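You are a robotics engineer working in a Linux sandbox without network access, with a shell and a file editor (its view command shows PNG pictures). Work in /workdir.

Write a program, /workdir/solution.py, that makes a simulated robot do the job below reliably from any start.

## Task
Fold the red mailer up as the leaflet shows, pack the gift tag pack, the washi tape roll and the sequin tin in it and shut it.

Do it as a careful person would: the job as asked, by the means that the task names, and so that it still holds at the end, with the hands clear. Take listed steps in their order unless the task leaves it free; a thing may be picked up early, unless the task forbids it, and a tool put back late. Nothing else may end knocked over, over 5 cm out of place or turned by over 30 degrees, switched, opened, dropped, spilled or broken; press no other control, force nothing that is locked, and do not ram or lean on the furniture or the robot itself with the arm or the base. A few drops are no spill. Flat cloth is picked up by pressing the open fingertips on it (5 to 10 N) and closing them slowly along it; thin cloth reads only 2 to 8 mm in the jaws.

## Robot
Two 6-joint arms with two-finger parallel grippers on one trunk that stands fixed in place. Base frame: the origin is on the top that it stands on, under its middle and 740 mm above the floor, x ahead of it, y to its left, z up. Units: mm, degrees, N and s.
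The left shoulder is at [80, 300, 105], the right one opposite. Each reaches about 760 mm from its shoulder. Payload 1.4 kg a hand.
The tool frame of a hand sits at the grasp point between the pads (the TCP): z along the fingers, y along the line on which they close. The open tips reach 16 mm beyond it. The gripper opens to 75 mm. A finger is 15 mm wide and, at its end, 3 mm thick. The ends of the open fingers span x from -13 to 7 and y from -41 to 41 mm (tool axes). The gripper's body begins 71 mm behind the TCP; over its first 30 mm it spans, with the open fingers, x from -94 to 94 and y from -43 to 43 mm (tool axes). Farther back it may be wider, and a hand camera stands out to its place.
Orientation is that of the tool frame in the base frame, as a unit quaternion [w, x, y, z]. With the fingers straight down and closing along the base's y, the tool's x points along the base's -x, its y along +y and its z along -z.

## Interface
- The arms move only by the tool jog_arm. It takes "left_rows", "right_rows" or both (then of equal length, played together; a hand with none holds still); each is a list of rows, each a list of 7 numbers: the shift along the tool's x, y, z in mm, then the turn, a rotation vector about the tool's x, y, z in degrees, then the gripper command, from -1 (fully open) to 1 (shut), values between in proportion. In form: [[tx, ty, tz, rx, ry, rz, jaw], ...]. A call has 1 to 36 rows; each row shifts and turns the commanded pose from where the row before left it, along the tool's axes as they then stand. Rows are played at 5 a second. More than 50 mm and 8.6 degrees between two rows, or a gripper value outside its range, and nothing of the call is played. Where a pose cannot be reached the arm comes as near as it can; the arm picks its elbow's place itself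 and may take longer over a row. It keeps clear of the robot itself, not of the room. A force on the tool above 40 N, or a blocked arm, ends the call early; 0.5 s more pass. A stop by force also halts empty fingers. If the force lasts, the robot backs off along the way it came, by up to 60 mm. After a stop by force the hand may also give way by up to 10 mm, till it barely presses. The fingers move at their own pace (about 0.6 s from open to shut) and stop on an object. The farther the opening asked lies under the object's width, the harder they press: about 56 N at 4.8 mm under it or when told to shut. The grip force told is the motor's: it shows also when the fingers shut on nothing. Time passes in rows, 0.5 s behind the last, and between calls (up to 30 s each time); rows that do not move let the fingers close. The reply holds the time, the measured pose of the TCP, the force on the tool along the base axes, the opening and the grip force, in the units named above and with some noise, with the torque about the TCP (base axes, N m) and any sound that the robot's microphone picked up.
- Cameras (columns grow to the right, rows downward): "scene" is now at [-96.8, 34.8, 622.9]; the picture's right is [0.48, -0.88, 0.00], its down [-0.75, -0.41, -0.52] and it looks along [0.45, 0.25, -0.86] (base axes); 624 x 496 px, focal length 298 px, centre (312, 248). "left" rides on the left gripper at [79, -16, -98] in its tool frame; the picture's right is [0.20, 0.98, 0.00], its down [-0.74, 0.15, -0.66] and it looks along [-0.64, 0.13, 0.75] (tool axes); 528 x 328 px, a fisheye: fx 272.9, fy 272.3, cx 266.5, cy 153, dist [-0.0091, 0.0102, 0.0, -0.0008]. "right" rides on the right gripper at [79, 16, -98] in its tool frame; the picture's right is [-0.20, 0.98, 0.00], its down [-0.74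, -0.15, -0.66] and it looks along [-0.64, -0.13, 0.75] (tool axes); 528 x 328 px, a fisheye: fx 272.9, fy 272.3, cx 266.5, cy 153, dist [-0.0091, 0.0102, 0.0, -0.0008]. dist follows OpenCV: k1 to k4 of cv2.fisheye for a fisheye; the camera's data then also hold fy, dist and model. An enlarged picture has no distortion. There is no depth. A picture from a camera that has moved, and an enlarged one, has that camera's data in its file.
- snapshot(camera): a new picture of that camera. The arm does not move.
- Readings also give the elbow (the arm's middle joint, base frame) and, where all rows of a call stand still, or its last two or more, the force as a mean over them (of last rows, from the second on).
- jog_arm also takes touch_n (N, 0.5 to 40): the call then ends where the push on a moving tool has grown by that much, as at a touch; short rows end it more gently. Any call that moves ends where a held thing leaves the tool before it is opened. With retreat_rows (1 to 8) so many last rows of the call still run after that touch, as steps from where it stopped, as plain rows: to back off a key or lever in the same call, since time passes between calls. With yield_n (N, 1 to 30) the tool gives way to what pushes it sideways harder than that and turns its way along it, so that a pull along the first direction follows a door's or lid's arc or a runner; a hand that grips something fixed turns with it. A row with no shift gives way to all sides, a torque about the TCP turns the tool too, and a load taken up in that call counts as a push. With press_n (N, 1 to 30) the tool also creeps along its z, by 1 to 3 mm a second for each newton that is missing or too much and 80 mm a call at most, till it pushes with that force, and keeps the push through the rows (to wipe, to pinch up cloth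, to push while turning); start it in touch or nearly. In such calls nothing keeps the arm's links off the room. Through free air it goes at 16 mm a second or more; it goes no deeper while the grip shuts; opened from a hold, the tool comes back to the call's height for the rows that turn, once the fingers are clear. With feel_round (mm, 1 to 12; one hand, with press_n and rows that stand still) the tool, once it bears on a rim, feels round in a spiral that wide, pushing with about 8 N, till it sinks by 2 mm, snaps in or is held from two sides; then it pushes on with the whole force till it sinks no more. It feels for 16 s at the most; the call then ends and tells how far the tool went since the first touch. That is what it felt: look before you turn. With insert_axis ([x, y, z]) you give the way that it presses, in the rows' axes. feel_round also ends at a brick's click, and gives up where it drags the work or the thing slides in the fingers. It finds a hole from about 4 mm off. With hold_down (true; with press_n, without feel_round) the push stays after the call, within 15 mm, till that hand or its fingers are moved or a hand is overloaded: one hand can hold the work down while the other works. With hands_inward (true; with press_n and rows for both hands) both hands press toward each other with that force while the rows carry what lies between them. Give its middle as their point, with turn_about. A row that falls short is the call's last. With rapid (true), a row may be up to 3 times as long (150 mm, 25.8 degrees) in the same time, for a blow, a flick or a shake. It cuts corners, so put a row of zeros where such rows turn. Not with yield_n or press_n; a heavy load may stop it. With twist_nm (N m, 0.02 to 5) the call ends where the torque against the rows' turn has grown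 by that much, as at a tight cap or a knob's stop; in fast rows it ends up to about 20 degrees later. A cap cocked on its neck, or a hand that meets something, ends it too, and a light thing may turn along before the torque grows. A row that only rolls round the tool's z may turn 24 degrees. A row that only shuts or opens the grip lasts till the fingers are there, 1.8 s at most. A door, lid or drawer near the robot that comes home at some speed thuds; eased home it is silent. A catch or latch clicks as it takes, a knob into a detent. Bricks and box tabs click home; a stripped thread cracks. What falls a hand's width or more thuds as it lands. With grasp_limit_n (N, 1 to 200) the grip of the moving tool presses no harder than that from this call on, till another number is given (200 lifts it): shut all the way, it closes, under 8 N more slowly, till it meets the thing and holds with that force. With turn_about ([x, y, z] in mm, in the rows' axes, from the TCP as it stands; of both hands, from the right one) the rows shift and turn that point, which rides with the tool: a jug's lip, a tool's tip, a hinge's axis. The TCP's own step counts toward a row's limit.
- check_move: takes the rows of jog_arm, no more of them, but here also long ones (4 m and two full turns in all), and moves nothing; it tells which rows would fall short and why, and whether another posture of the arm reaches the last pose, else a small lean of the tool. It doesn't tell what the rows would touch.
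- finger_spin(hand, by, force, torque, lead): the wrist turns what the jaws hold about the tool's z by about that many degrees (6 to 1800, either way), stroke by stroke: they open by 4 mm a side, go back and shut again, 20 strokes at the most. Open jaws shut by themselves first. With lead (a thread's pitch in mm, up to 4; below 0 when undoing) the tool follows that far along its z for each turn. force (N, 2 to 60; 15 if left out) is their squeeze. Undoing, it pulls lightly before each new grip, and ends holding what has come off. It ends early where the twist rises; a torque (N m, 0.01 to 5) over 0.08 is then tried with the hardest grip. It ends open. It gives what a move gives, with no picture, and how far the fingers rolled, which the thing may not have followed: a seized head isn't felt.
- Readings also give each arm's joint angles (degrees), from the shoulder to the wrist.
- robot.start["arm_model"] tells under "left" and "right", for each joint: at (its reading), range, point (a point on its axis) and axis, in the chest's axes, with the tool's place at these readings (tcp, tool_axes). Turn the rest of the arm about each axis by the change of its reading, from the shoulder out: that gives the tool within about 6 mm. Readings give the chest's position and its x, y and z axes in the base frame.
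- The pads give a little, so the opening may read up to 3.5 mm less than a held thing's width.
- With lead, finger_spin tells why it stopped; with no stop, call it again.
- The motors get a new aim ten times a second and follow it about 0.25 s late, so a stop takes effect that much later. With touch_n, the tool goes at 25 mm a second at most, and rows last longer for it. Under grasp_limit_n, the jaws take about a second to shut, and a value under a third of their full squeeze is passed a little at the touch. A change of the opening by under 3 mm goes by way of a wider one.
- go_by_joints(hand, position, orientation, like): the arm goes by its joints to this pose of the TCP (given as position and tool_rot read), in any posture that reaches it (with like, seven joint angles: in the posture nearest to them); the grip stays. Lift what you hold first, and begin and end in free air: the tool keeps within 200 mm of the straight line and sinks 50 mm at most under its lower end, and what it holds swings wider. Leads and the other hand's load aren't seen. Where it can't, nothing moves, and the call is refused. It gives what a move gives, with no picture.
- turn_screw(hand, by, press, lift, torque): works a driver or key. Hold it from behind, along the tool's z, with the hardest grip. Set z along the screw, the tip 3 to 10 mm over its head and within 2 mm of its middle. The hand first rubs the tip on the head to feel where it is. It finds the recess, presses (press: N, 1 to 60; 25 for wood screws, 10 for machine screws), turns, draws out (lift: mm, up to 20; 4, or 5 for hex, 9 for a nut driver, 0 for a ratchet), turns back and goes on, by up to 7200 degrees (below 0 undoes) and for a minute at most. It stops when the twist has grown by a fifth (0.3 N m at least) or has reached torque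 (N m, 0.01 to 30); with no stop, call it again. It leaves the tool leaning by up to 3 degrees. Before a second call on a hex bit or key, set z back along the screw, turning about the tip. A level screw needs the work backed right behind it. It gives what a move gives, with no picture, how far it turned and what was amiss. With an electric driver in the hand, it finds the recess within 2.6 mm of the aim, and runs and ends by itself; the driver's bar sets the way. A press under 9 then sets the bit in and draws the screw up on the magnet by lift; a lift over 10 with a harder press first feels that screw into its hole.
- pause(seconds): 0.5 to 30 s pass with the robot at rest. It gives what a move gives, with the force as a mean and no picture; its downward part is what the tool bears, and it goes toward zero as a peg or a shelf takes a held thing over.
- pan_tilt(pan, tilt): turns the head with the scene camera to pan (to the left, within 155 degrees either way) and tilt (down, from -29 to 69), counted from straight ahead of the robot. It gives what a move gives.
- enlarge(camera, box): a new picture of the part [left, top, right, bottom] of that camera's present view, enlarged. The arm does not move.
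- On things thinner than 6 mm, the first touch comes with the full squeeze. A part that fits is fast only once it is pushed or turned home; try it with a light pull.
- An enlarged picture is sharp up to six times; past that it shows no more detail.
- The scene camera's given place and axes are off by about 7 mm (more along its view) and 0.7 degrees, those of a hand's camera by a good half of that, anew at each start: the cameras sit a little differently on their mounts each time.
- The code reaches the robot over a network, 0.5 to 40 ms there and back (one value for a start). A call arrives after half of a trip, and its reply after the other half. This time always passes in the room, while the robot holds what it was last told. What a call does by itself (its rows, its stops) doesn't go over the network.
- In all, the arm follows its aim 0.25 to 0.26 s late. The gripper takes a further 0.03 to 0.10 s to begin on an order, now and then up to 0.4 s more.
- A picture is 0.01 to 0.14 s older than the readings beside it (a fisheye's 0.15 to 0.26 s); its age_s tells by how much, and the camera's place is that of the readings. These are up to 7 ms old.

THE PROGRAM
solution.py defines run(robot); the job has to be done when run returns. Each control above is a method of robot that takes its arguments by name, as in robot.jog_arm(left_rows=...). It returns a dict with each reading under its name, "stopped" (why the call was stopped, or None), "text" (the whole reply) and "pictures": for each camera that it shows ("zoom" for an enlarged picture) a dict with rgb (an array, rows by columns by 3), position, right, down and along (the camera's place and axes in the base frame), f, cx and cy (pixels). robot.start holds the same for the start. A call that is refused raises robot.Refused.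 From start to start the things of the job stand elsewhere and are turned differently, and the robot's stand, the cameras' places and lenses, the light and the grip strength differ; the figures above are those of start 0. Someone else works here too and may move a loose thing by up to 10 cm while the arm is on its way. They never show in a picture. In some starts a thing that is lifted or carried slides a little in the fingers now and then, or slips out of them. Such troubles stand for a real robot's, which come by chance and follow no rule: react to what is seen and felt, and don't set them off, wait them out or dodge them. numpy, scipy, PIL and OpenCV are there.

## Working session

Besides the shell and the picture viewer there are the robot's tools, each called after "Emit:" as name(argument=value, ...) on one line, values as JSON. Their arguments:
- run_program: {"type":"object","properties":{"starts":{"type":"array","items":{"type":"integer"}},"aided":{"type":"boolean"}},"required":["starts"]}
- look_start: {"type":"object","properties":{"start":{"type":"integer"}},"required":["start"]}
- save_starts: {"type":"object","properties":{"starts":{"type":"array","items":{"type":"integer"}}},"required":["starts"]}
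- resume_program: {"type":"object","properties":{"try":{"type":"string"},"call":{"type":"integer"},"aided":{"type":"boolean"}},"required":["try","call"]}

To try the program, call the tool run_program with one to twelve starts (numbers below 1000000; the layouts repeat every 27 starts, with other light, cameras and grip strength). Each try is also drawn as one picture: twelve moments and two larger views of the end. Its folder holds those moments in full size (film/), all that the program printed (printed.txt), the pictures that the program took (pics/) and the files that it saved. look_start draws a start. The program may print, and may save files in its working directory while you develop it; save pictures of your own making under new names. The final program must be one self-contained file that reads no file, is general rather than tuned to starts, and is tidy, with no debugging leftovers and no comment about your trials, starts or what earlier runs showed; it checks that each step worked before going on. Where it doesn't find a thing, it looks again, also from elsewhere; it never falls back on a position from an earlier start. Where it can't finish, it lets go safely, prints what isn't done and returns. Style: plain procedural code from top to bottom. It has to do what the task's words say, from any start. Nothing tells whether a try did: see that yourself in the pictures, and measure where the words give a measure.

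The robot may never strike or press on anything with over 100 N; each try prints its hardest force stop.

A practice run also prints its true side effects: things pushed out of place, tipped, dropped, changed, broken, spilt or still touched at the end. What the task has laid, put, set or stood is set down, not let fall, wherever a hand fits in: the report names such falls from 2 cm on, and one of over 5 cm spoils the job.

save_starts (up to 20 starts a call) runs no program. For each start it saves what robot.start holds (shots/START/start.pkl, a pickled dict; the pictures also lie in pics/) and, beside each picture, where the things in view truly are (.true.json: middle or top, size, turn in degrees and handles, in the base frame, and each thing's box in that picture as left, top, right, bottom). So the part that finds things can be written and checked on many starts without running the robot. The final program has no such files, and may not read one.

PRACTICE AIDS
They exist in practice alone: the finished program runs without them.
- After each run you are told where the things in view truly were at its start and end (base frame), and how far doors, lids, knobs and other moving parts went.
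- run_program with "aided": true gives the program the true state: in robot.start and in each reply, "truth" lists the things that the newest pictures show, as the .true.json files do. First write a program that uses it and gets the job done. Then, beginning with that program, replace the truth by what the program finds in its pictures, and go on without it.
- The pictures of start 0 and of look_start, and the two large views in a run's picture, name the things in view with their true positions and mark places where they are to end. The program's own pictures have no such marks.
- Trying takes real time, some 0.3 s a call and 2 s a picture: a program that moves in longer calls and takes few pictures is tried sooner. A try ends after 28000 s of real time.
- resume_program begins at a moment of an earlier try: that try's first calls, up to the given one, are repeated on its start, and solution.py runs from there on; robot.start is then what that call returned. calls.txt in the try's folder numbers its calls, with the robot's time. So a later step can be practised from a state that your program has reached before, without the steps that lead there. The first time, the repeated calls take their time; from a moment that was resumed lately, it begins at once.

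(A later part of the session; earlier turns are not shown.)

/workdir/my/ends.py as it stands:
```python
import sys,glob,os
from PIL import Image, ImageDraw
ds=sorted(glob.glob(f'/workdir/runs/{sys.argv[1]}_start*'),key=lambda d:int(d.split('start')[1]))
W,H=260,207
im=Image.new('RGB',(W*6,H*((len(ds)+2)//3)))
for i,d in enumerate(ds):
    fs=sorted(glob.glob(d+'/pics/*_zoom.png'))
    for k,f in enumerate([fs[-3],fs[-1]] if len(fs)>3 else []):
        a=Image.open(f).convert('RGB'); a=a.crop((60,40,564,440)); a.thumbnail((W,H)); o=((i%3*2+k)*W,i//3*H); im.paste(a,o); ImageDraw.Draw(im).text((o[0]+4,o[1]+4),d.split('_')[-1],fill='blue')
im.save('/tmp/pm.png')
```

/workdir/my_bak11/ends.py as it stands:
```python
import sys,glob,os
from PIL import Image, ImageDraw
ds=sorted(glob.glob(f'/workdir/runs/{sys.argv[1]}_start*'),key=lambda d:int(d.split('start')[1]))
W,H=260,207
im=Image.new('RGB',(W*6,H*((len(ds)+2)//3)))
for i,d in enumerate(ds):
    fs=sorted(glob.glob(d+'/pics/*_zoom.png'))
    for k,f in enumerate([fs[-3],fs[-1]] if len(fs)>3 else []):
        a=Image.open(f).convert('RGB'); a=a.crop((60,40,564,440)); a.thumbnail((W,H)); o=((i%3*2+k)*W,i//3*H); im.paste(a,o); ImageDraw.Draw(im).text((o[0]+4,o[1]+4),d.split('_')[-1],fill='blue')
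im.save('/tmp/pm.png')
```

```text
truly, parts that move: red mailer right inner wall turns from 90 (shut) to 0 (open) degrees: 0 at the start, -0.1 to 104.3 on the way, 94.8 at the end; red mailer right wall top turns from 90 (shut) to 0 (open) degrees: 0 at the start, 0 to 99.1 on the way, 84.6 at the end; red mailer right outer wall turns from 90 (shut) to 0 (open) degrees: 0 at the start, 0 to 90.6 on the way, 89.6 at the end; red mailer right back ear turns from 90 (shut) to 0 (open) degrees: 0 at the start, -29.4 to 148.1 on the way, 89.6 at the end; red mailer right front ear turns from 90 (shut) to 0 (open) degrees: -0 at the start, -0 to 165.7 on the way, 89.5 at the end; red mailer right lid wing turns from 90 (shut) to 0 (open) degrees: 0 at the start, 0 to 161.7 on the way, 92.2 at the end; red mailer tuck flap turns from 90 (shut) to 0 (open) degrees: -0 at the start, -16.4 to 123.7 on the way, 88.6 at the end; red mailer back wall turns from 90 (shut) to 0 (open) degrees: -0 at the start, -0.1 to 147.4 on the way, 91.2 at the end
The mailer is folded, packed and shut.

start 121: the program ran to its end; ended at 939 s after 514 calls; force stops 0; side effects: none; picture: runs/098_start121/film.png
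truly, at the start (base frame, mm): red mailer middle [238.0, 126.0, 2.0], turned 123.0 degrees; gift tag pack middle [3.0, 486.0, 14.0], turned 107.0 degrees; red mailer inside top [235.0, 124.0, 3.0], turned 123.0 degrees; washi tape roll middle [91.0, 508.0, 14.0], turned 104.0 degrees; sequin tin middle [178.0, 530.0, 14.0], turned 104.0 degrees; red mailer front wall middle [317.0, 177.0, 2.0], turned to 0.0 degrees (shut 90.0, open 0.0); red mailer right front ear middle [250.0, 279.0, 2.0], turned to -0.0 degrees (shut 90.0, open 0.0); red mailer left front ear middle [383.0, 74.0, 2.0], turned to -0.0 degrees (shut 90.0, open 0.0); red mailer right outer wall middle [167.0, 236.0, 2.0], turned to 0.0 degrees (shut 90.0, open 0.0); red mailer right wall top middle [148.0, 266.0, 2.0], turned to 0.0 degrees (shut 90.0, open 0.0); red mailer left inner wall middle [349.0, -44.0, 2.0], turned to 0.0 degrees (shut 90.0, open 0.0); red mailer right inner wall middle [128.0, 296.0, 2.0], turned to 0.0 degrees (shut 90.0, open 0.0); red mailer left wall top middle [329.0, -14.0, 2.0], turned to 0.0 degrees (shut 90.0, open 0.0); red mailer left outer wall middle [310.0, 16.0, 2.0], turned to 0.0 degrees (shut 90.0, open 0.0); red mailer left back ear middle [227.0, -27.0, 2.0], turned to 0.0 degrees (shut 90.0, open 0.0); red mailer back wall middle [159.0, 75.0, 2.0], turned to -0.0 degrees (shut 90.0, open 0.0)
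truly, at the end (base frame, mm): red mailer middle [272.0, -16.0, 2.0], turned -112.0 degrees; red mailer inside top [275.0, -17.0, 3.0], turned -112.0 degrees; red mailer right wall top middle [237.0, -105.0, 67.0], turned to 83.9 degrees (shut 90.0, open 0.0); red mailer right outer wall middle [235.0, -108.0, 34.0], turned to 89.6 degrees (shut 90.0, open 0.0); red mailer right inner wall middle [238.0, -101.0, 35.0], turned to 95.4 degrees (shut 90.0, open 0.0); red mailer right lid wing middle [240.0, -96.0, 40.0], turned to 92.7 degrees (shut 90.0, open 0.0); red mailer left front ear middle [272.0, 86.0, 35.0], turned to 89.6 degrees (shut 90.0, open 0.0); red mailer left wall top middle [306.0, 73.0, 67.0], turned to 82.5 degrees (shut 90.0, open 0.0); red mailer left outer wall middle [308.0, 76.0, 34.0], turned to 89.6 degrees (shut 90.0, open 0.0); red mailer right front ear middle [202.0, -91.0, 35.0], turned to 89.6 degrees (shut 90.0, open 0.0); red mailer left inner wall middle [305.0, 69.0, 35.0], turned to 96.8 degrees (shut 90.0, open 0.0); red mailer left lid wing middle [303.0, 63.0, 40.0], turned to 93.3 degrees (shut 90.0, open 0.0); red mailer back wall middle [328.0, -38.0, 34.0], turned to 91.2 degrees (shut 90.0, open 0.0); red mailer lid middle [272.0, -16.0, 64.0], turned to 91.0 degrees (shut 90.0, open 0.0); red mailer front wall middle [211.0, 8.0, 34.0], turned to 84.6 degrees (shut 90.0, open 0.0); red mailer tuck flap middle [217.0, 6.0, 33.0], turned to 88.5 degrees (shut 90.0, open 0.0)
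truly, parts that move: red mailer front wall turns from 90 (shut) to 0 (open) degrees: 0 at the start, 0 to 91 on the way, 84.6 at the end; red mailer right front ear turns from 90 (shut) to 0 (open) degrees: -0 at the start, -0 to 162.8 on the way, 89.6 at the end; red mailer left front ear turns from 90 (shut) to 0 (open) degrees: -0 at the start, -0 to 165.4 on the way, 89.6 at the end; red mailer right outer wall turns from 90 (shut) to 0 (open) degrees: 0 at the start, 0 to 90.5 on the way, 89.6 at the end; red mailer right wall top turns from 90 (shut) to 0 (open) degrees: 0 at the start, 0 to 98.7 on the way, 83.9 at the end; red mailer left inner wall turns from 90 (shut) to 0 (open) degrees: 0 at the start, 0 to 112.4 on the way, 96.8 at the end; red mailer right inner wall turns from 90 (shut) to 0 (open) degrees: 0 at the start, 0 to 109.7 on the way, 95.4 at the end; red mailer left wall top turns from 90 (shut) to 0 (open) degrees: 0 at the start, -0.1 to 98.7 on the way, 82.5 at the end
The mailer is folded, packed and shut.

start 122: the program ran to its end; ended at 940 s after 521 calls; force stops 0; side effects: none; picture: runs/098_start122/film.png
truly, at the start (base frame, mm): red mailer middle [245.0, 110.0, 2.0], turned 120.0 degrees; gift tag pack middle [182.0, 619.0, 14.0], turned 5.0 degrees; red mailer inside top [242.0, 108.0, 3.0], turned 120.0 degrees; washi tape roll middle [186.0, 529.0, 14.0], turned 2.0 degrees; sequin tin middle [189.0, 439.0, 14.0], turned 2.0 degrees; red mailer right front ear middle [265.0, 262.0, 2.0], turned to -0.0 degrees (shut 90.0, open 0.0); red mailer front wall middle [327.0, 156.0, 2.0], turned to 0.0 degrees (shut 90.0, open 0.0); red mailer right outer wall middle [180.0, 223.0, 2.0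], turned to 0.0 degrees (shut 90.0, open 0.0); red mailer right wall top middle [162.0, 254.0, 2.0], turned to 0.0 degrees (shut 90.0, open 0.0); red mailer left inner wall middle [346.0, -66.0, 2.0], turned to 0.0 degrees (shut 90.0, open 0.0); red mailer left front ear middle [387.0, 50.0, 2.0], turned to -0.0 degrees (shut 90.0, open 0.0); red mailer right inner wall middle [144.0, 285.0, 2.0], turned to 0.0 degrees (shut 90.0, open 0.0); red mailer left wall top middle [329.0, -35.0, 2.0], turned to 0.0 degrees (shut 90.0, open 0.0); red mailer left outer wall middle [311.0, -4.0, 2.0], turned to 0.0 degrees (shut 90.0, open 0.0); red mailer left back ear middle [226.0, -43.0, 2.0], turned to 0.0 degrees (shut 90.0, open 0.0); small kit board middle [186.0, 529.0, 3.0], turned 2.0 degrees
truly, at the end (base frame, mm): red mailer middle [276.0, -7.0, 2.0], turned -111.0 degrees; red mailer right wall top middle [242.0, -96.0, 67.0], turned to 85.1 degrees (shut 90.0, open 0.0); red mailer right outer wall middle [241.0, -99.0, 34.0], turned to 89.6 degrees (shut 90.0, open 0.0); red mailer left wall top middle [309.0, 82.0, 67.0], turned to 86.8 degrees (shut 90.0, open 0.0); red mailer right inner wall middle [244.0, -92.0, 35.0], turned to 94.3 degrees (shut 90.0, open 0.0); red mailer right lid wing middle [246.0, -87.0, 40.0], turned to 93.3 degrees (shut 90.0, open 0.0); red mailer left outer wall middle [310.0, 86.0, 34.0], turned to 89.6 degrees (shut 90.0, open 0.0); red mailer left inner wall middle [308.0, 79.0, 35.0], turned to 92.5 degrees (shut 90.0, open 0.0); red mailer left lid wing middle [306.0, 74.0, 40.0], turned to 92.9 degrees (shut 90.0, open 0.0); red mailer right front ear middle [209.0, -83.0, 34.0], turned to 89.6 degrees (shut 90.0,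 open 0.0); small kit board middle [188.0, 533.0, 3.0], turned 2.0 degrees; red mailer back wall middle [333.0, -28.0, 34.0], turned to 91.2 degrees (shut 90.0, open 0.0); red mailer lid middle [276.0, -7.0, 64.0], turned to 90.9 degrees (shut 90.0, open 0.0); red mailer front wall middle [217.0, 15.0, 34.0], turned to 88.0 degrees (shut 90.0, open 0.0); red mailer tuck flap middle [221.0, 14.0, 33.0], turned to 88.6 degrees (shut 90.0, open 0.0)
truly, parts that move: red mailer right front ear turns from 90 (shut) to 0 (open) degrees: -0 at the start, -0 to 166.8 on the way, 89.6 at the end; red mailer front wall turns from 90 (shut) to 0 (open) degrees: 0 at the start, 0 to 90.5 on the way, 88 at the end; red mailer right outer wall turns from 90 (shut) to 0 (open) degrees: 0 at the start, 0 to 90.6 on the way, 89.6 at the end; red mailer right wall top turns from 90 (shut) to 0 (open) degrees: 0 at the start, 0 to 98.5 on the way, 85.1 at the end; red mailer left inner wall turns from 90 (shut) to 0 (open) degrees: 0 at the start, 0 to 105.9 on the way, 92.5 at the end; red mailer left front ear turns from 90 (shut) to 0 (open) degrees: -0 at the start, -0 to 161.9 on the way, 89.6 at the end; red mailer right inner wall turns from 90 (shut) to 0 (open) degrees: 0 at the start, 0 to 110 on the way, 94.3 at the end; red mailer left wall top turns from 90 (shut) to 0 (open) degrees: 0 at the start, 0 to 98.8 on the way, 86.8 at the end
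The mailer is folded, packed and shut.

start 123: the program ran to its end; ended at 1131 s after 589 calls; force stops 0; side effects: none; picture: runs/098_start123/film.png
truly, at the start (base frame, mm): red mailer middle [305.0, 146.0, 2.0], turned 103.0 degrees; gift tag pack middle [156.0, 425.0, 14.0], turned 172.0 degrees; red mailer inside top [301.0, 146.0, 3.0], turned 103.0 degrees; washi tape roll middle [174.0, 513.0, 14.0], turned 169.0 degrees; sequin tin middle [191.0, 602.0, 14.0], turned 169.0 degrees; red mailer right front ear middle [367.0, 287.0, 2.0], turned to -0.0 degrees (shut 90.0, open 0.0); red mailer right outer wall middle [274.0, 274.0, 2.0], turned to 0.0 degrees (shut 90.0, open 0.0); red mailer front wall middle [396.0, 168.0, 2.0], turned to 0.0 degrees (shut 90.0, open 0.0); red mailer right wall top middle [266.0, 309.0, 2.0], turned to 0.0 degrees (shut 90.0, open 0.0); red mailer right inner wall middle [258.0, 343.0, 2.0], turned to 0.0 degrees (shut 90.0, open 0.0); red mailer right back ear middle [186.0, 244.0, 2.0], turned to 0.0 degrees (shut 90.0, open 0.0); red mailer left front ear middle [423.0, 49.0, 2.0], turned to -0.0 degrees (shut 90.0, open 0.0); red mailer back wall middle [213.0, 125.0, 2.0], turned to -0.0 degrees (shut 90.0, open 0.0); red mailer left inner wall middle [352.0, -50.0, 2.0], turned to 0.0 degrees (shut 90.0, open 0.0); red mailer left outer wall middle [335.0, 19.0, 2.0], turned to 0.0 degrees (shut 90.0, open 0.0); red mailer left wall top middle [343.0, -16.0, 2.0], turned to 0.0 degrees (shut 90.0, open 0.0)
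truly, at the end (base frame, mm): red mailer middle [275.0, -10.0, 2.0], turned -112.0 degrees; red mailer right wall top middle [240.0, -99.0, 67.0], turned to 78.8 degrees (shut 90.0, open 0.0); red mailer right outer wall middle [239.0, -102.0, 34.0], turned to 89.7 degrees (shut 90.0, open 0.0); red mailer right inner wall middle [242.0, -95.0, 36.0], turned to 100.5 degrees (shut 90.0, open 0.0); red mailer right lid wing middle [244.0, -90.0, 40.0], turned to 92.2 degrees (shut 90.0, open 0.0); red mailer left front ear middle [277.0, 91.0, 34.0], turned to 89.5 degrees (shut 90.0, open 0.0); red mailer left wall top middle [310.0, 78.0, 67.0], turned to 83.3 degrees (shut 90.0, open 0.0); red mailer left outer wall middle [312.0, 82.0, 34.0], turned to 89.6 degrees (shut 90.0, open 0.0); red mailer right front ear middle [207.0, -85.0, 34.0], turned to 89.6 degrees (shut 90.0, open 0.0); red mailer left inner wall middle [309.0, 75.0, 35.0], turned to 96.0 degrees (shut 90.0, open 0.0); red mailer left lid wing middle [307.0, 69.0, 40.0], turned to 93.4 degrees (shut 90.0, open 0.0); small kit board middle [176.0, 515.0, 3.0], turned 169.0 degrees; red mailer back wall middle [332.0, -32.0, 34.0], turned to 91.2 degrees (shut 90.0, open 0.0); red mailer lid middle [276.0, -10.0, 64.0], turned to 91.0 degrees (shut 90.0, open 0.0); red mailer front wall middle [217.0, 13.0, 34.0], turned to 86.9 degrees (shut 90.0, open 0.0); red mailer tuck flap middle [221.0, 12.0, 33.0], turned to 88.6 degrees (shut 90.0, open 0.0)
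truly, parts that move: red mailer right front ear turns from 90 (shut) to 0 (open) degrees: -0 at the start, -0 to 165.6 on the way, 89.6 at the end; red mailer right outer wall turns from 90 (shut) to 0 (open) degrees: 0 at the start, 0 to 90.6 on the way, 89.7 at the end; red mailer front wall turns from 90 (shut) to 0 (open) degrees: 0 at the start, 0 to 91.5 on the way, 86.9 at the end; red mailer right wall top turns from 90 (shut) to 0 (open) degrees: 0 at the start, 0 to 80.2 on the way, 78.8 at the end; red mailer right inner wall turns from 90 (shut) to 0 (open) degrees: 0 at the start, 0 to 117.1 on the way, 100.5 at the end; red mailer right back ear turns from 90 (shut) to 0 (open) degrees: 0 at the start, -25 to 154.5 on the way, 89.6 at the end; red mailer left front ear turns from 90 (shut) to 0 (open) degrees: -0 at the start, -0 to 166.4 on the way, 89.5 at the end; red mailer back wall turns from 90 (shut) to 0 (open) degrees: -0 at the start, -0.1 to 145.5 on the way, 91.2 at the end
The mailer is folded, packed and shut.

start 124: the program ran to its end; ended at 1007 s after 548 calls; force stops 0; side effects: none; picture: runs/098_start124/film.png
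truly, at the start (base frame, mm): red mailer middle [312.0, 201.0, 2.0], turned 103.0 degrees; gift tag pack middle [-1.0, 624.0, 14.0], turned 86.0 degrees; red mailer inside top [308.0, 200.0, 3.0], turned 103.0 degrees; washi tape roll middle [88.0, 612.0, 14.0], turned 83.0 degrees; sequin tin middle [178.0, 601.0, 14.0], turned 83.0 degrees; red mailer right front ear middle [374.0, 342.0, 2.0], turned to -0.0 degrees (shut 90.0, open 0.0); red mailer front wall middle [404.0, 223.0, 2.0], turned to 0.0 degrees (shut 90.0, open 0.0); red mailer right outer wall middle [282.0, 328.0, 2.0], turned to 0.0 degrees (shut 90.0, open 0.0); red mailer right wall top middle [274.0, 363.0, 2.0], turned to 0.0 degrees (shut 90.0, open 0.0); red mailer right inner wall middle [266.0, 398.0, 2.0], turned to 0.0 degrees (shut 90.0, open 0.0); red mailer left front ear middle [431.0, 103.0, 2.0], turned to -0.0 degrees (shut 90.0, open 0.0); red mailer right back ear middle [194.0, 299.0, 2.0], turned to 0.0 degrees (shut 90.0, open 0.0); red mailer back wall middle [221.0, 179.0, 2.0], turned to -0.0 degrees (shut 90.0, open 0.0); red mailer left outer wall middle [343.0, 74.0, 2.0], turned to 0.0 degrees (shut 90.0, open 0.0); red mailer left wall top middle [351.0, 39.0, 2.0], turned to 0.0 degrees (shut 90.0, open 0.0); red mailer left back ear middle [250.0, 60.0, 2.0], turned to 0.0 degrees (shut 90.0, open 0.0)
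truly, at the end (base frame, mm): red mailer middle [270.0, -12.0, 2.0], turned -110.0 degrees; red mailer inside top [274.0, -13.0, 3.0], turned -110.0 degrees; red mailer right wall top middle [237.0, -101.0, 67.0], turned to 84.3 degrees (shut 90.0, open 0.0); red mailer right outer wall middle [236.0, -104.0, 34.0], turned to 89.6 degrees (shut 90.0, open 0.0); red mailer left wall top middle [303.0, 78.0, 67.0], turned to 83.0 degrees (shut 90.0, open 0.0); red mailer right inner wall middle [239.0, -97.0, 35.0], turned to 95.0 degrees (shut 90.0, open 0.0); red mailer right lid wing middle [241.0, -93.0, 40.0], turned to 91.9 degrees (shut 90.0, open 0.0); red mailer left outer wall middle [304.0, 81.0, 34.0], turned to 89.6 degrees (shut 90.0, open 0.0); red mailer left inner wall middle [301.0, 74.0, 35.0], turned to 96.3 degrees (shut 90.0, open 0.0); red mailer left lid wing middle [300.0, 68.0, 40.0], turned to 93.8 degrees (shut 90.0, open 0.0); red mailer right front ear middle [205.0, -89.0, 33.0], turned to 89.5 degrees (shut 90.0, open 0.0); red mailer back wall middle [327.0, -32.0, 34.0], turned to 91.2 degrees (shut 90.0, open 0.0); red mailer lid middle [270.0, -12.0, 64.0], turned to 90.9 degrees (shut 90.0, open 0.0); red mailer front wall middle [211.0, 10.0, 34.0], turned to 88.4 degrees (shut 90.0, open 0.0); red mailer tuck flap middle [215.0, 9.0, 33.0], turned to 88.7 degrees (shut 90.0, open 0.0); small kit board middle [89.0, 619.0, 3.0], turned 82.0 degrees
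truly, parts that move: red mailer right front ear turns from 90 (shut) to 0 (open) degrees: -0 at the start, -0 to 165.9 on the way, 89.5 at the end; red mailer front wall turns from 90 (shut) to 0 (open) degrees: 0 at the start, 0 to 90.5 on the way, 88.4 at the end; red mailer right outer wall turns from 90 (shut) to 0 (open) degrees: 0 at the start, 0 to 90.6 on the way, 89.6 at the end; red mailer right wall top turns from 90 (shut) to 0 (open) degrees: 0 at the start, -0.1 to 98.7 on the way, 84.3 at the end; red mailer right inner wall turns from 90 (shut) to 0 (open) degrees: 0 at the start, 0 to 101.7 on the way, 95 at the end; red mailer left front ear turns from 90 (shut) to 0 (open) degrees: -0 at the start, -0 to 166.1 on the way, 89.5 at the end; red mailer right back ear turns from 90 (shut) to 0 (open) degrees: 0 at the start, -27.9 to 150.2 on the way, 89.6 at the end; red mailer back wall turns from 90 (shut) to 0 (open) degrees: -0 at the start, -0.2 to 146.9 on the way, 91.2 at the end
The mailer is folded, packed and shut.

start 125: the program ran to its end; ended at 926 s after 509 calls; force stops 0; side effects: none; picture: runs/098_start125/film.png
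truly, at the start (base frame, mm): red mailer middle [291.0, 175.0, 2.0], turned 115.0 degrees; gift tag pack middle [59.0, 684.0, 14.0], turned 35.0 degrees; red mailer inside top [287.0, 174.0, 3.0], turned 115.0 degrees; washi tape roll middle [106.0, 608.0, 14.0], turned 32.0 degrees; sequin tin middle [154.0, 532.0, 14.0], turned 32.0 degrees; red mailer right front ear middle [323.0, 326.0, 2.0], turned to -0.0 degrees (shut 90.0, open 0.0); red mailer front wall middle [376.0, 215.0, 2.0], turned to 0.0 degrees (shut 90.0, open 0.0); red mailer right outer wall middle [235.0, 294.0, 2.0], turned to 0.0 degrees (shut 90.0, open 0.0); red mailer right wall top middle [220.0, 326.0, 2.0], turned to 0.0 degrees (shut 90.0, open 0.0); red mailer left front ear middle [427.0, 104.0, 2.0], turned to -0.0 degrees (shut 90.0, open 0.0); red mailer right inner wall middle [205.0, 358.0, 2.0], turned to 0.0 degrees (shut 90.0, open 0.0); red mailer left outer wall middle [347.0, 57.0, 2.0], turned to 0.0 degrees (shut 90.0, open 0.0); red mailer right back ear middle [155.0, 247.0, 2.0], turned to 0.0 degrees (shut 90.0, open 0.0); red mailer back wall middle [206.0, 135.0, 2.0], turned to -0.0 degrees (shut 90.0, open 0.0); red mailer left wall top middle [362.0, 24.0, 2.0], turned to 0.0 degrees (shut 90.0, open 0.0); red mailer left inner wall middle [377.0, -8.0, 2.0], turned to 0.0 degrees (shut 90.0, open 0.0)
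truly, at the end (base frame, mm): red mailer middle [273.0, -10.0, 2.0], turned -111.0 degrees; red mailer inside top [277.0, -11.0, 3.0], turned -111.0 degrees; red mailer right wall top middle [240.0, -99.0, 67.0], turned to 82.4 degrees (shut 90.0, open 0.0); red mailer right outer wall middle [239.0, -102.0, 34.0], turned to 89.6 degrees (shut 90.0, open 0.0); red mailer left wall top middle [307.0, 79.0, 67.0], turned to 86.8 degrees (shut 90.0, open 0.0); red mailer right inner wall middle [241.0, -95.0, 35.0], turned to 96.9 degrees (shut 90.0, open 0.0); red mailer right lid wing middle [243.0, -91.0, 40.0], turned to 92.2 degrees (shut 90.0, open 0.0); red mailer left outer wall middle [308.0, 82.0, 34.0], turned to 89.6 degrees (shut 90.0, open 0.0); red mailer left inner wall middle [305.0, 76.0, 35.0], turned to 92.6 degrees (shut 90.0, open 0.0); red mailer left lid wing middle [304.0, 70.0, 40.0], turned to 93.9 degrees (shut 90.0, open 0.0); red mailer right front ear middle [207.0, -87.0, 34.0], turned to 89.5 degrees (shut 90.0, open 0.0); red mailer back wall middle [330.0, -31.0, 34.0], turned to 91.2 degrees (shut 90.0, open 0.0); red mailer lid middle [273.0, -10.0, 64.0], turned to 91.0 degrees (shut 90.0, open 0.0); red mailer front wall middle [215.0, 12.0, 34.0], turned to 88.2 degrees (shut 90.0, open 0.0); red mailer tuck flap middle [218.0, 11.0, 33.0], turned to 88.6 degrees (shut 90.0, open 0.0); small kit board middle [109.0, 614.0, 3.0], turned 33.0 degrees
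truly, parts that move: red mailer right front ear turns from 90 (shut) to 0 (open) degrees: -0 at the start, -0 to 164 on the way, 89.5 at the end; red mailer front wall turns from 90 (shut) to 0 (open) degrees: 0 at the start, 0 to 91.1 on the way, 88.2 at the end; red mailer right outer wall turns from 90 (shut) to 0 (open) degrees: 0 at the start, 0 to 90.5 on the way, 89.6 at the end; red mailer right wall top turns from 90 (shut) to 0 (open) degrees: 0 at the start, 0 to 98.7 on the way, 82.4 at the end; red mailer left front ear turns from 90 (shut) to 0 (open) degrees: -0 at the start, -0 to 168.3 on the way, 89.6 at the end; red mailer right inner wall turns from 90 (shut) to 0 (open) degrees: 0 at the start, 0 to 110.8 on the way, 96.9 at the end; red mailer left outer wall turns from 90 (shut) to 0 (open) degrees: 0 at the start, 0 to 90.6 on the way, 89.6 at the end; red mailer right back ear turns from 90 (shut) to 0 (open) degrees: 0 at the start, -13.7 to 146.8 on the way, 89.6 at the end
The mailer is folded, packed and shut.

start 126: the program ran to its end; ended at 930 s after 519 calls; force stops 0; side effects: none; picture: runs/098_start126/film.png
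truly, at the start (base frame, mm): red mailer middle [223.0, 161.0, 2.0], turned 72.0 degrees; gift tag pack middle [165.0, 505.0, 14.0], turned 151.0 degrees; red mailer inside top [219.0, 162.0, 3.0], turned 72.0 degrees; washi tape roll middle [213.0, 582.0, 14.0], turned 148.0 degrees; sequin tin middle [260.0, 658.0, 14.0], turned 148.0 degrees; red mailer right front ear middle [349.0, 248.0, 2.0], turned to -0.0 degrees (shut 90.0, open 0.0); red mailer right wall top middle [275.0, 319.0, 2.0], turned to 0.0 degrees (shut 90.0, open 0.0); red mailer right inner wall middle [286.0, 353.0, 2.0], turned to 0.0 degrees (shut 90.0, open 0.0); red mailer right outer wall middle [264.0, 285.0, 2.0], turned to 0.0 degrees (shut 90.0, open 0.0); red mailer front wall middle [312.0, 132.0, 2.0], turned to 0.0 degrees (shut 90.0, open 0.0); red mailer right back ear middle [173.0, 306.0, 2.0], turned to 0.0 degrees (shut 90.0, open 0.0); red mailer back wall middle [133.0, 190.0, 2.0], turned to -0.0 degrees (shut 90.0, open 0.0); red mailer left front ear middle [273.0, 16.0, 2.0], turned to -0.0 degrees (shut 90.0, open 0.0); red mailer right lid wing middle [80.0, 325.0, 2.0], turned to 0.0 degrees (shut 90.0, open 0.0); red mailer left outer wall middle [182.0, 36.0, 2.0], turned to 0.0 degrees (shut 90.0, open 0.0); small kit board middle [213.0, 582.0, 3.0], turned 148.0 degrees
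truly, at the end (base frame, mm): red mailer middle [280.0, -14.0, 2.0], turned -110.0 degrees; red mailer inside top [284.0, -15.0, 3.0], turned -110.0 degrees; red mailer right wall top middle [247.0, -103.0, 67.0], turned to 88.0 degrees (shut 90.0, open 0.0); red mailer right outer wall middle [246.0, -106.0, 34.0], turned to 89.6 degrees (shut 90.0, open 0.0); red mailer left wall top middle [313.0, 76.0, 67.0], turned to 83.6 degrees (shut 90.0, open 0.0); red mailer right inner wall middle [249.0, -99.0, 35.0], turned to 91.4 degrees (shut 90.0, open 0.0); red mailer left front ear middle [279.0, 88.0, 34.0], turned to 89.5 degrees (shut 90.0, open 0.0); red mailer right lid wing middle [251.0, -94.0, 40.0], turned to 93.4 degrees (shut 90.0, open 0.0); red mailer left outer wall middle [314.0, 79.0, 34.0], turned to 89.6 degrees (shut 90.0, open 0.0); red mailer left inner wall middle [312.0, 72.0, 35.0], turned to 95.8 degrees (shut 90.0, open 0.0); red mailer left lid wing middle [310.0, 67.0, 40.0], turned to 93.0 degrees (shut 90.0, open 0.0); red mailer right front ear middle [213.0, -90.0, 34.0], turned to 89.5 degrees (shut 90.0, open 0.0); red mailer back wall middle [337.0, -35.0, 34.0], turned to 91.2 degrees (shut 90.0, open 0.0); red mailer lid middle [280.0, -14.0, 64.0], turned to 90.9 degrees (shut 90.0, open 0.0); red mailer front wall middle [220.0, 8.0, 34.0], turned to 86.4 degrees (shut 90.0, open 0.0); red mailer tuck flap middle [225.0, 7.0, 33.0], turned to 88.6 degrees (shut 90.0, open 0.0)
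truly, parts that move: red mailer right front ear turns from 90 (shut) to 0 (open) degrees: -0 at the start, -0 to 164.8 on the way, 89.5 at the end; red mailer right wall top turns from 90 (shut) to 0 (open) degrees: 0 at the start, 0 to 98.8 on the way, 88 at the end; red mailer right inner wall turns from 90 (shut) to 0 (open) degrees: 0 at the start, 0 to 110.7 on the way, 91.4 at the end; red mailer right outer wall turns from 90 (shut) to 0 (open) degrees: 0 at the start, -0.3 to 90.6 on the way, 89.6 at the end; red mailer front wall turns from 90 (shut) to 0 (open) degrees: 0 at the start, 0 to 90.3 on the way, 86.4 at the end; red mailer right back ear turns from 90 (shut) to 0 (open) degrees: 0 at the start, -26.3 to 153.1 on the way, 89.6 at the end; red mailer back wall turns from 90 (shut) to 0 (open) degrees: -0 at the start, -0.2 to 145.9 on the way, 91.2 at the end; red mailer left front ear turns from 90 (shut) to 0 (open) degrees: -0 at the start, -0 to 166.7 on the way, 89.5 at the end
The mailer is folded, packed and shut.

start 127: the program ran to its end; ended at 994 s after 546 calls; force stops 0; side effects: none; picture: runs/098_start127/film.png
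truly, at the start (base frame, mm): red mailer middle [276.0, 162.0, 2.0], turned 63.0 degrees; gift tag pack middle [25.0, 689.0, 14.0], turned 39.0 degrees; red mailer inside top [272.0, 163.0, 3.0], turned 63.0 degrees; washi tape roll middle [78.0, 616.0, 14.0], turned 36.0 degrees; sequin tin middle [130.0, 543.0, 14.0], turned 36.0 degrees; red mailer right wall top middle [350.0, 311.0, 2.0], turned to 0.0 degrees (shut 90.0, open 0.0); red mailer right inner wall middle [366.0, 342.0, 2.0], turned to 0.0 degrees (shut 90.0, open 0.0); red mailer right outer wall middle [334.0, 279.0, 2.0], turned to 0.0 degrees (shut 90.0, open 0.0); red mailer right front ear middle [413.0, 230.0, 2.0], turned to -0.0 degrees (shut 90.0, open 0.0); red mailer right back ear middle [248.0, 313.0, 2.0], turned to 0.0 degrees (shut 90.0, open 0.0); red mailer front wall middle [360.0, 120.0, 2.0], turned to 0.0 degrees (shut 90.0, open 0.0); red mailer back wall middle [191.0, 204.0, 2.0], turned to -0.0 degrees (shut 90.0, open 0.0); red mailer right lid wing middle [158.0, 345.0, 2.0], turned to 0.0 degrees (shut 90.0, open 0.0); red mailer lid middle [109.0, 245.0, 2.0], turned to -0.0 degrees (shut 90.0, open 0.0); red mailer left front ear middle [304.0, 11.0, 2.0], turned to -0.0 degrees (shut 90.0, open 0.0); red mailer left outer wall middle [217.0, 44.0, 2.0], turned to 0.0 degrees (shut 90.0, open 0.0)
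truly, at the end (base frame, mm): red mailer middle [265.0, -13.0, 2.0], turned -110.0 degrees; red mailer inside top [269.0, -14.0, 3.0], turned -110.0 degrees; red mailer right wall top middle [232.0, -102.0, 67.0], turned to 84.5 degrees (shut 90.0, open 0.0); red mailer right outer wall middle [231.0, -105.0, 34.0], turned to 89.6 degrees (shut 90.0, open 0.0); red mailer right inner wall middle [233.0, -98.0, 35.0], turned to 94.8 degrees (shut 90.0, open 0.0); red mailer right lid wing middle [235.0, -94.0, 40.0], turned to 90.6 degrees (shut 90.0, open 0.0); red mailer left wall top middle [298.0, 77.0, 67.0], turned to 82.0 degrees (shut 90.0, open 0.0); red mailer left outer wall middle [299.0, 80.0, 34.0], turned to 89.6 degrees (shut 90.0, open 0.0); red mailer left inner wall middle [297.0, 73.0, 35.0], turned to 97.3 degrees (shut 90.0, open 0.0); red mailer right front ear middle [199.0, -90.0, 33.0], turned to 89.5 degrees (shut 90.0, open 0.0); red mailer left lid wing middle [295.0, 67.0, 40.0], turned to 95.3 degrees (shut 90.0, open 0.0); red mailer back wall middle [322.0, -34.0, 34.0], turned to 91.2 degrees (shut 90.0, open 0.0); red mailer lid middle [265.0, -13.0, 64.0], turned to 91.0 degrees (shut 90.0, open 0.0); red mailer front wall middle [207.0, 9.0, 34.0], turned to 88.8 degrees (shut 90.0, open 0.0); red mailer tuck flap middle [210.0, 8.0, 33.0], turned to 88.6 degrees (shut 90.0, open 0.0); small kit board middle [79.0, 617.0, 3.0], turned 36.0 degrees
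truly, parts that move: red mailer right wall top turns from 90 (shut) to 0 (open) degrees: 0 at the start, 0 to 98.5 on the way, 84.5 at the end; red mailer right inner wall turns from 90 (shut) to 0 (open) degrees: 0 at the start, 0 to 110.8 on the way, 94.8 at the end; red mailer right outer wall turns from 90 (shut) to 0 (open) degrees: 0 at the start, 0 to 90.6 on the way, 89.6 at the end; red mailer right front ear turns from 90 (shut) to 0 (open) degrees: -0 at the start, -0 to 169.9 on the way, 89.5 at the end; red mailer right back ear turns from 90 (shut) to 0 (open) degrees: 0 at the start, -27.9 to 154 on the way, 89.6 at the end; red mailer front wall turns from 90 (shut) to 0 (open) degrees: 0 at the start, 0 to 91 on the way, 88.8 at the end; red mailer back wall turns from 90 (shut) to 0 (open) degrees: -0 at the start, -0.2 to 146.6 on the way, 91.2 at the end; red mailer right lid wing turns from 90 (shut) to 0 (open) degrees: 0 at the start, -1.3 to 158.6 on the way, 90.6 at the end
The mailer is folded, packed and shut.

start 128: the program ran to its end; ended at 1001 s after 542 calls; force stops 0; side effects: none; picture: runs/098_start128/film.png
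truly, at the start (base frame, mm): red mailer middle [348.0, 259.0, 2.0], turned 93.0 degrees; gift tag pack middle [171.0, 591.0, 14.0], turned -84.0 degrees; red mailer inside top [344.0, 258.0, 3.0], turned 93.0 degrees; washi tape roll middle [81.0, 587.0, 14.0], turned -87.0 degrees; sequin tin middle [-9.0, 582.0, 14.0], turned -87.0 degrees; red mailer front wall middle [442.0, 263.0, 2.0], turned to 0.0 degrees (shut 90.0, open 0.0); red mailer right front ear middle [434.0, 386.0, 2.0], turned to -0.0 degrees (shut 90.0, open 0.0); red mailer right outer wall middle [341.0, 389.0, 2.0], turned to 0.0 degrees (shut 90.0, open 0.0); red mailer right wall top middle [339.0, 425.0, 2.0], turned to 0.0 degrees (shut 90.0, open 0.0); red mailer back wall middle [254.0, 254.0, 2.0], turned to -0.0 degrees (shut 90.0, open 0.0); red mailer left front ear middle [447.0, 141.0, 2.0], turned to -0.0 degrees (shut 90.0, open 0.0); red mailer right back ear middle [249.0, 376.0, 2.0], turned to 0.0 degrees (shut 90.0, open 0.0); red mailer left outer wall middle [355.0, 128.0, 2.0], turned to 0.0 degrees (shut 90.0, open 0.0); red mailer right inner wall middle [338.0, 460.0, 2.0], turned to 0.0 degrees (shut 90.0, open 0.0); red mailer left wall top middle [357.0, 92.0, 2.0], turned to 0.0 degrees (shut 90.0, open 0.0); red mailer left back ear middle [262.0, 131.0, 2.0], turned to 0.0 degrees (shut 90.0, open 0.0)
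truly, at the end (base frame, mm): red mailer middle [272.0, -10.0, 2.0], turned -109.0 degrees; red mailer inside top [276.0, -11.0, 3.0], turned -109.0 degrees; red mailer right wall top middle [241.0, -100.0, 67.0], turned to 83.3 degrees (shut 90.0, open 0.0); red mailer right outer wall middle [240.0, -103.0, 34.0], turned to 89.6 degrees (shut 90.0, open 0.0); red mailer left wall top middle [302.0, 80.0, 67.0], turned to 86.4 degrees (shut 90.0, open 0.0); red mailer right inner wall middle [242.0, -96.0, 35.0], turned to 96.1 degrees (shut 90.0, open 0.0); red mailer left front ear middle [268.0, 92.0, 34.0], turned to 89.6 degrees (shut 90.0, open 0.0); red mailer right lid wing middle [245.0, -91.0, 40.0], turned to 92.7 degrees (shut 90.0, open 0.0); red mailer left outer wall middle [303.0, 84.0, 34.0], turned to 89.6 degrees (shut 90.0, open 0.0); red mailer left inner wall middle [301.0, 77.0, 35.0], turned to 93.0 degrees (shut 90.0, open 0.0); red mailer left lid wing middle [300.0, 71.0, 40.0], turned to 93.3 degrees (shut 90.0, open 0.0); red mailer right front ear middle [207.0, -88.0, 34.0], turned to 89.6 degrees (shut 90.0, open 0.0); red mailer back wall middle [329.0, -29.0, 34.0], turned to 91.2 degrees (shut 90.0, open 0.0); red mailer lid middle [272.0, -10.0, 64.0], turned to 90.9 degrees (shut 90.0, open 0.0); red mailer front wall middle [212.0, 11.0, 34.0], turned to 86.8 degrees (shut 90.0, open 0.0); red mailer tuck flap middle [216.0, 9.0, 33.0], turned to 88.6 degrees (shut 90.0, open 0.0)
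truly, parts that move: red mailer front wall turns from 90 (shut) to 0 (open) degrees: 0 at the start, 0 to 90.9 on the way, 86.8 at the end; red mailer right front ear turns from 90 (shut) to 0 (open) degrees: -0 at the start, -0 to 164.8 on the way, 89.6 at the end; red mailer right outer wall turns from 90 (shut) to 0 (open) degrees: 0 at the start, 0 to 90.6 on the way, 89.6 at the end; red mailer right wall top turns from 90 (shut) to 0 (open) degrees: 0 at the start, 0 to 98.3 on the way, 83.3 at the end; red mailer back wall turns from 90 (shut) to 0 (open) degrees: -0 at the start, -0.2 to 145.7 on the way, 91.2 at the end; red mailer left front ear turns from 90 (shut) to 0 (open) degrees: -0 at the start, -0 to 165.2 on the way, 89.6 at the end; red mailer right back ear turns from 90 (shut) to 0 (open) degrees: 0 at the start, -25.6 to 151.3 on the way, 89.6 at the end; red mailer left outer wall turns from 90 (shut) to 0 (open) degrees: 0 at the start, 0 to 90.5 on the way, 89.6 at the end
The mailer is folded, packed and shut.

start 129: the program ran to its end; ended at 960 s after 530 calls; force stops 0; side effects: none; picture: runs/098_start129/film.png
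truly, at the start (base frame, mm): red mailer middle [237.0, 156.0, 2.0], turned 100.0 degrees; gift tag pack middle [182.0, 481.0, 14.0], turned 160.0 degrees; red mailer inside top [233.0, 155.0, 3.0], turned 100.0 degrees; washi tape roll middle [217.0, 564.0, 14.0], turned 157.0 degrees; sequin tin middle [252.0, 647.0, 14.0], turned 157.0 degrees; red mailer right front ear middle [307.0, 292.0, 2.0], turned to -0.0 degrees (shut 90.0, open 0.0); red mailer front wall middle [329.0, 172.0, 2.0], turned to 0.0 degrees (shut 90.0, open 0.0); red mailer right outer wall middle [214.0, 285.0, 2.0], turned to 0.0 degrees (shut 90.0, open 0.0); red mailer right wall top middle [208.0, 320.0, 2.0], turned to 0.0 degrees (shut 90.0, open 0.0); red mailer right inner wall middle [202.0, 355.0, 2.0], turned to 0.0 degrees (shut 90.0, open 0.0); red mailer left front ear middle [349.0, 51.0, 2.0], turned to -0.0 degrees (shut 90.0, open 0.0); red mailer right back ear middle [124.0, 260.0, 2.0], turned to 0.0 degrees (shut 90.0, open 0.0); red mailer left inner wall middle [271.0, -43.0, 2.0], turned to 0.0 degrees (shut 90.0, open 0.0); red mailer back wall middle [144.0, 140.0, 2.0], turned to -0.0 degrees (shut 90.0, open 0.0); red mailer left outer wall middle [259.0, 27.0, 2.0], turned to 0.0 degrees (shut 90.0, open 0.0); red mailer left wall top middle [265.0, -9.0, 2.0], turned to 0.0 degrees (shut 90.0, open 0.0)
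truly, at the end (base frame, mm): red mailer middle [278.0, -12.0, 2.0], turned -113.0 degrees; red mailer inside top [282.0, -14.0, 3.0], turned -113.0 degrees; red mailer right wall top middle [241.0, -100.0, 67.0], turned to 79.0 degrees (shut 90.0, open 0.0); red mailer right outer wall middle [240.0, -103.0, 34.0], turned to 89.7 degrees (shut 90.0, open 0.0); red mailer left front ear middle [281.0, 90.0, 35.0], turned to 89.8 degrees (shut 90.0, open 0.0); red mailer right inner wall middle [242.0, -97.0, 36.0], turned to 100.2 degrees (shut 90.0, open 0.0); red mailer left wall top middle [315.0, 75.0, 67.0], turned to 83.6 degrees (shut 90.0, open 0.0); red mailer right lid wing middle [245.0, -91.0, 40.0], turned to 93.1 degrees (shut 90.0, open 0.0); red mailer left outer wall middle [317.0, 78.0, 34.0], turned to 89.6 degrees (shut 90.0, open 0.0); red mailer left inner wall middle [314.0, 72.0, 35.0], turned to 95.8 degrees (shut 90.0, open 0.0); red mailer left lid wing middle [312.0, 66.0, 40.0], turned to 93.8 degrees (shut 90.0, open 0.0); red mailer right front ear middle [207.0, -85.0, 35.0], turned to 89.6 degrees (shut 90.0, open 0.0); red mailer back wall middle [334.0, -36.0, 34.0], turned to 91.2 degrees (shut 90.0, open 0.0); red mailer lid middle [278.0, -13.0, 64.0], turned to 91.0 degrees (shut 90.0, open 0.0); small kit board middle [218.0, 566.0, 3.0], turned 157.0 degrees; red mailer front wall middle [218.0, 13.0, 34.0], turned to 83.9 degrees (shut 90.0, open 0.0)
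truly, parts that move: red mailer right front ear turns from 90 (shut) to 0 (open) degrees: -0 at the start, -0 to 163.6 on the way, 89.6 at the end; red mailer front wall turns from 90 (shut) to 0 (open) degrees: 0 at the start, 0 to 90.3 on the way, 83.9 at the end; red mailer right outer wall turns from 90 (shut) to 0 (open) degrees: 0 at the start, 0 to 90.6 on the way, 89.7 at the end; red mailer right wall top turns from 90 (shut) to 0 (open) degrees: 0 at the start, 0 to 84.4 on the way, 79 at the end; red mailer right inner wall turns from 90 (shut) to 0 (open) degrees: 0 at the start, 0 to 110.4 on the way, 100.2 at the end; red mailer left front ear turns from 90 (shut) to 0 (open) degrees: -0 at the start, -0 to 163.6 on the way, 89.8 at the end; red mailer right back ear turns from 90 (shut) to 0 (open) degrees: 0 at the start, -27.4 to 153 on the way, 89.6 at the end; red mailer left inner wall turns from 90 (shut) to 0 (open) degrees: 0 at the start, 0 to 109.5 on the way, 95.8 at the end
The mailer is folded, packed and shut.
```

```bash
cd /workdir && python3 my/ends.py 098; cat runs/098_start118/printed.txt; grep -n -i "force" runs/098_start118/calls.txt | head; ls runs/098_start118; sed -n 1,5p runs/098_start118/calls.txt | cut -c1-250
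```

```text
The mailer is folded, packed and shut.
calls.txt
film
film.png
pics
printed.txt
solution.py
1 2.6 s pan_tilt
2 2.6 s snapshot
3 6.2 s jog_arm
4 7.2 s pan_tilt
5 7.3 s snapshot
```

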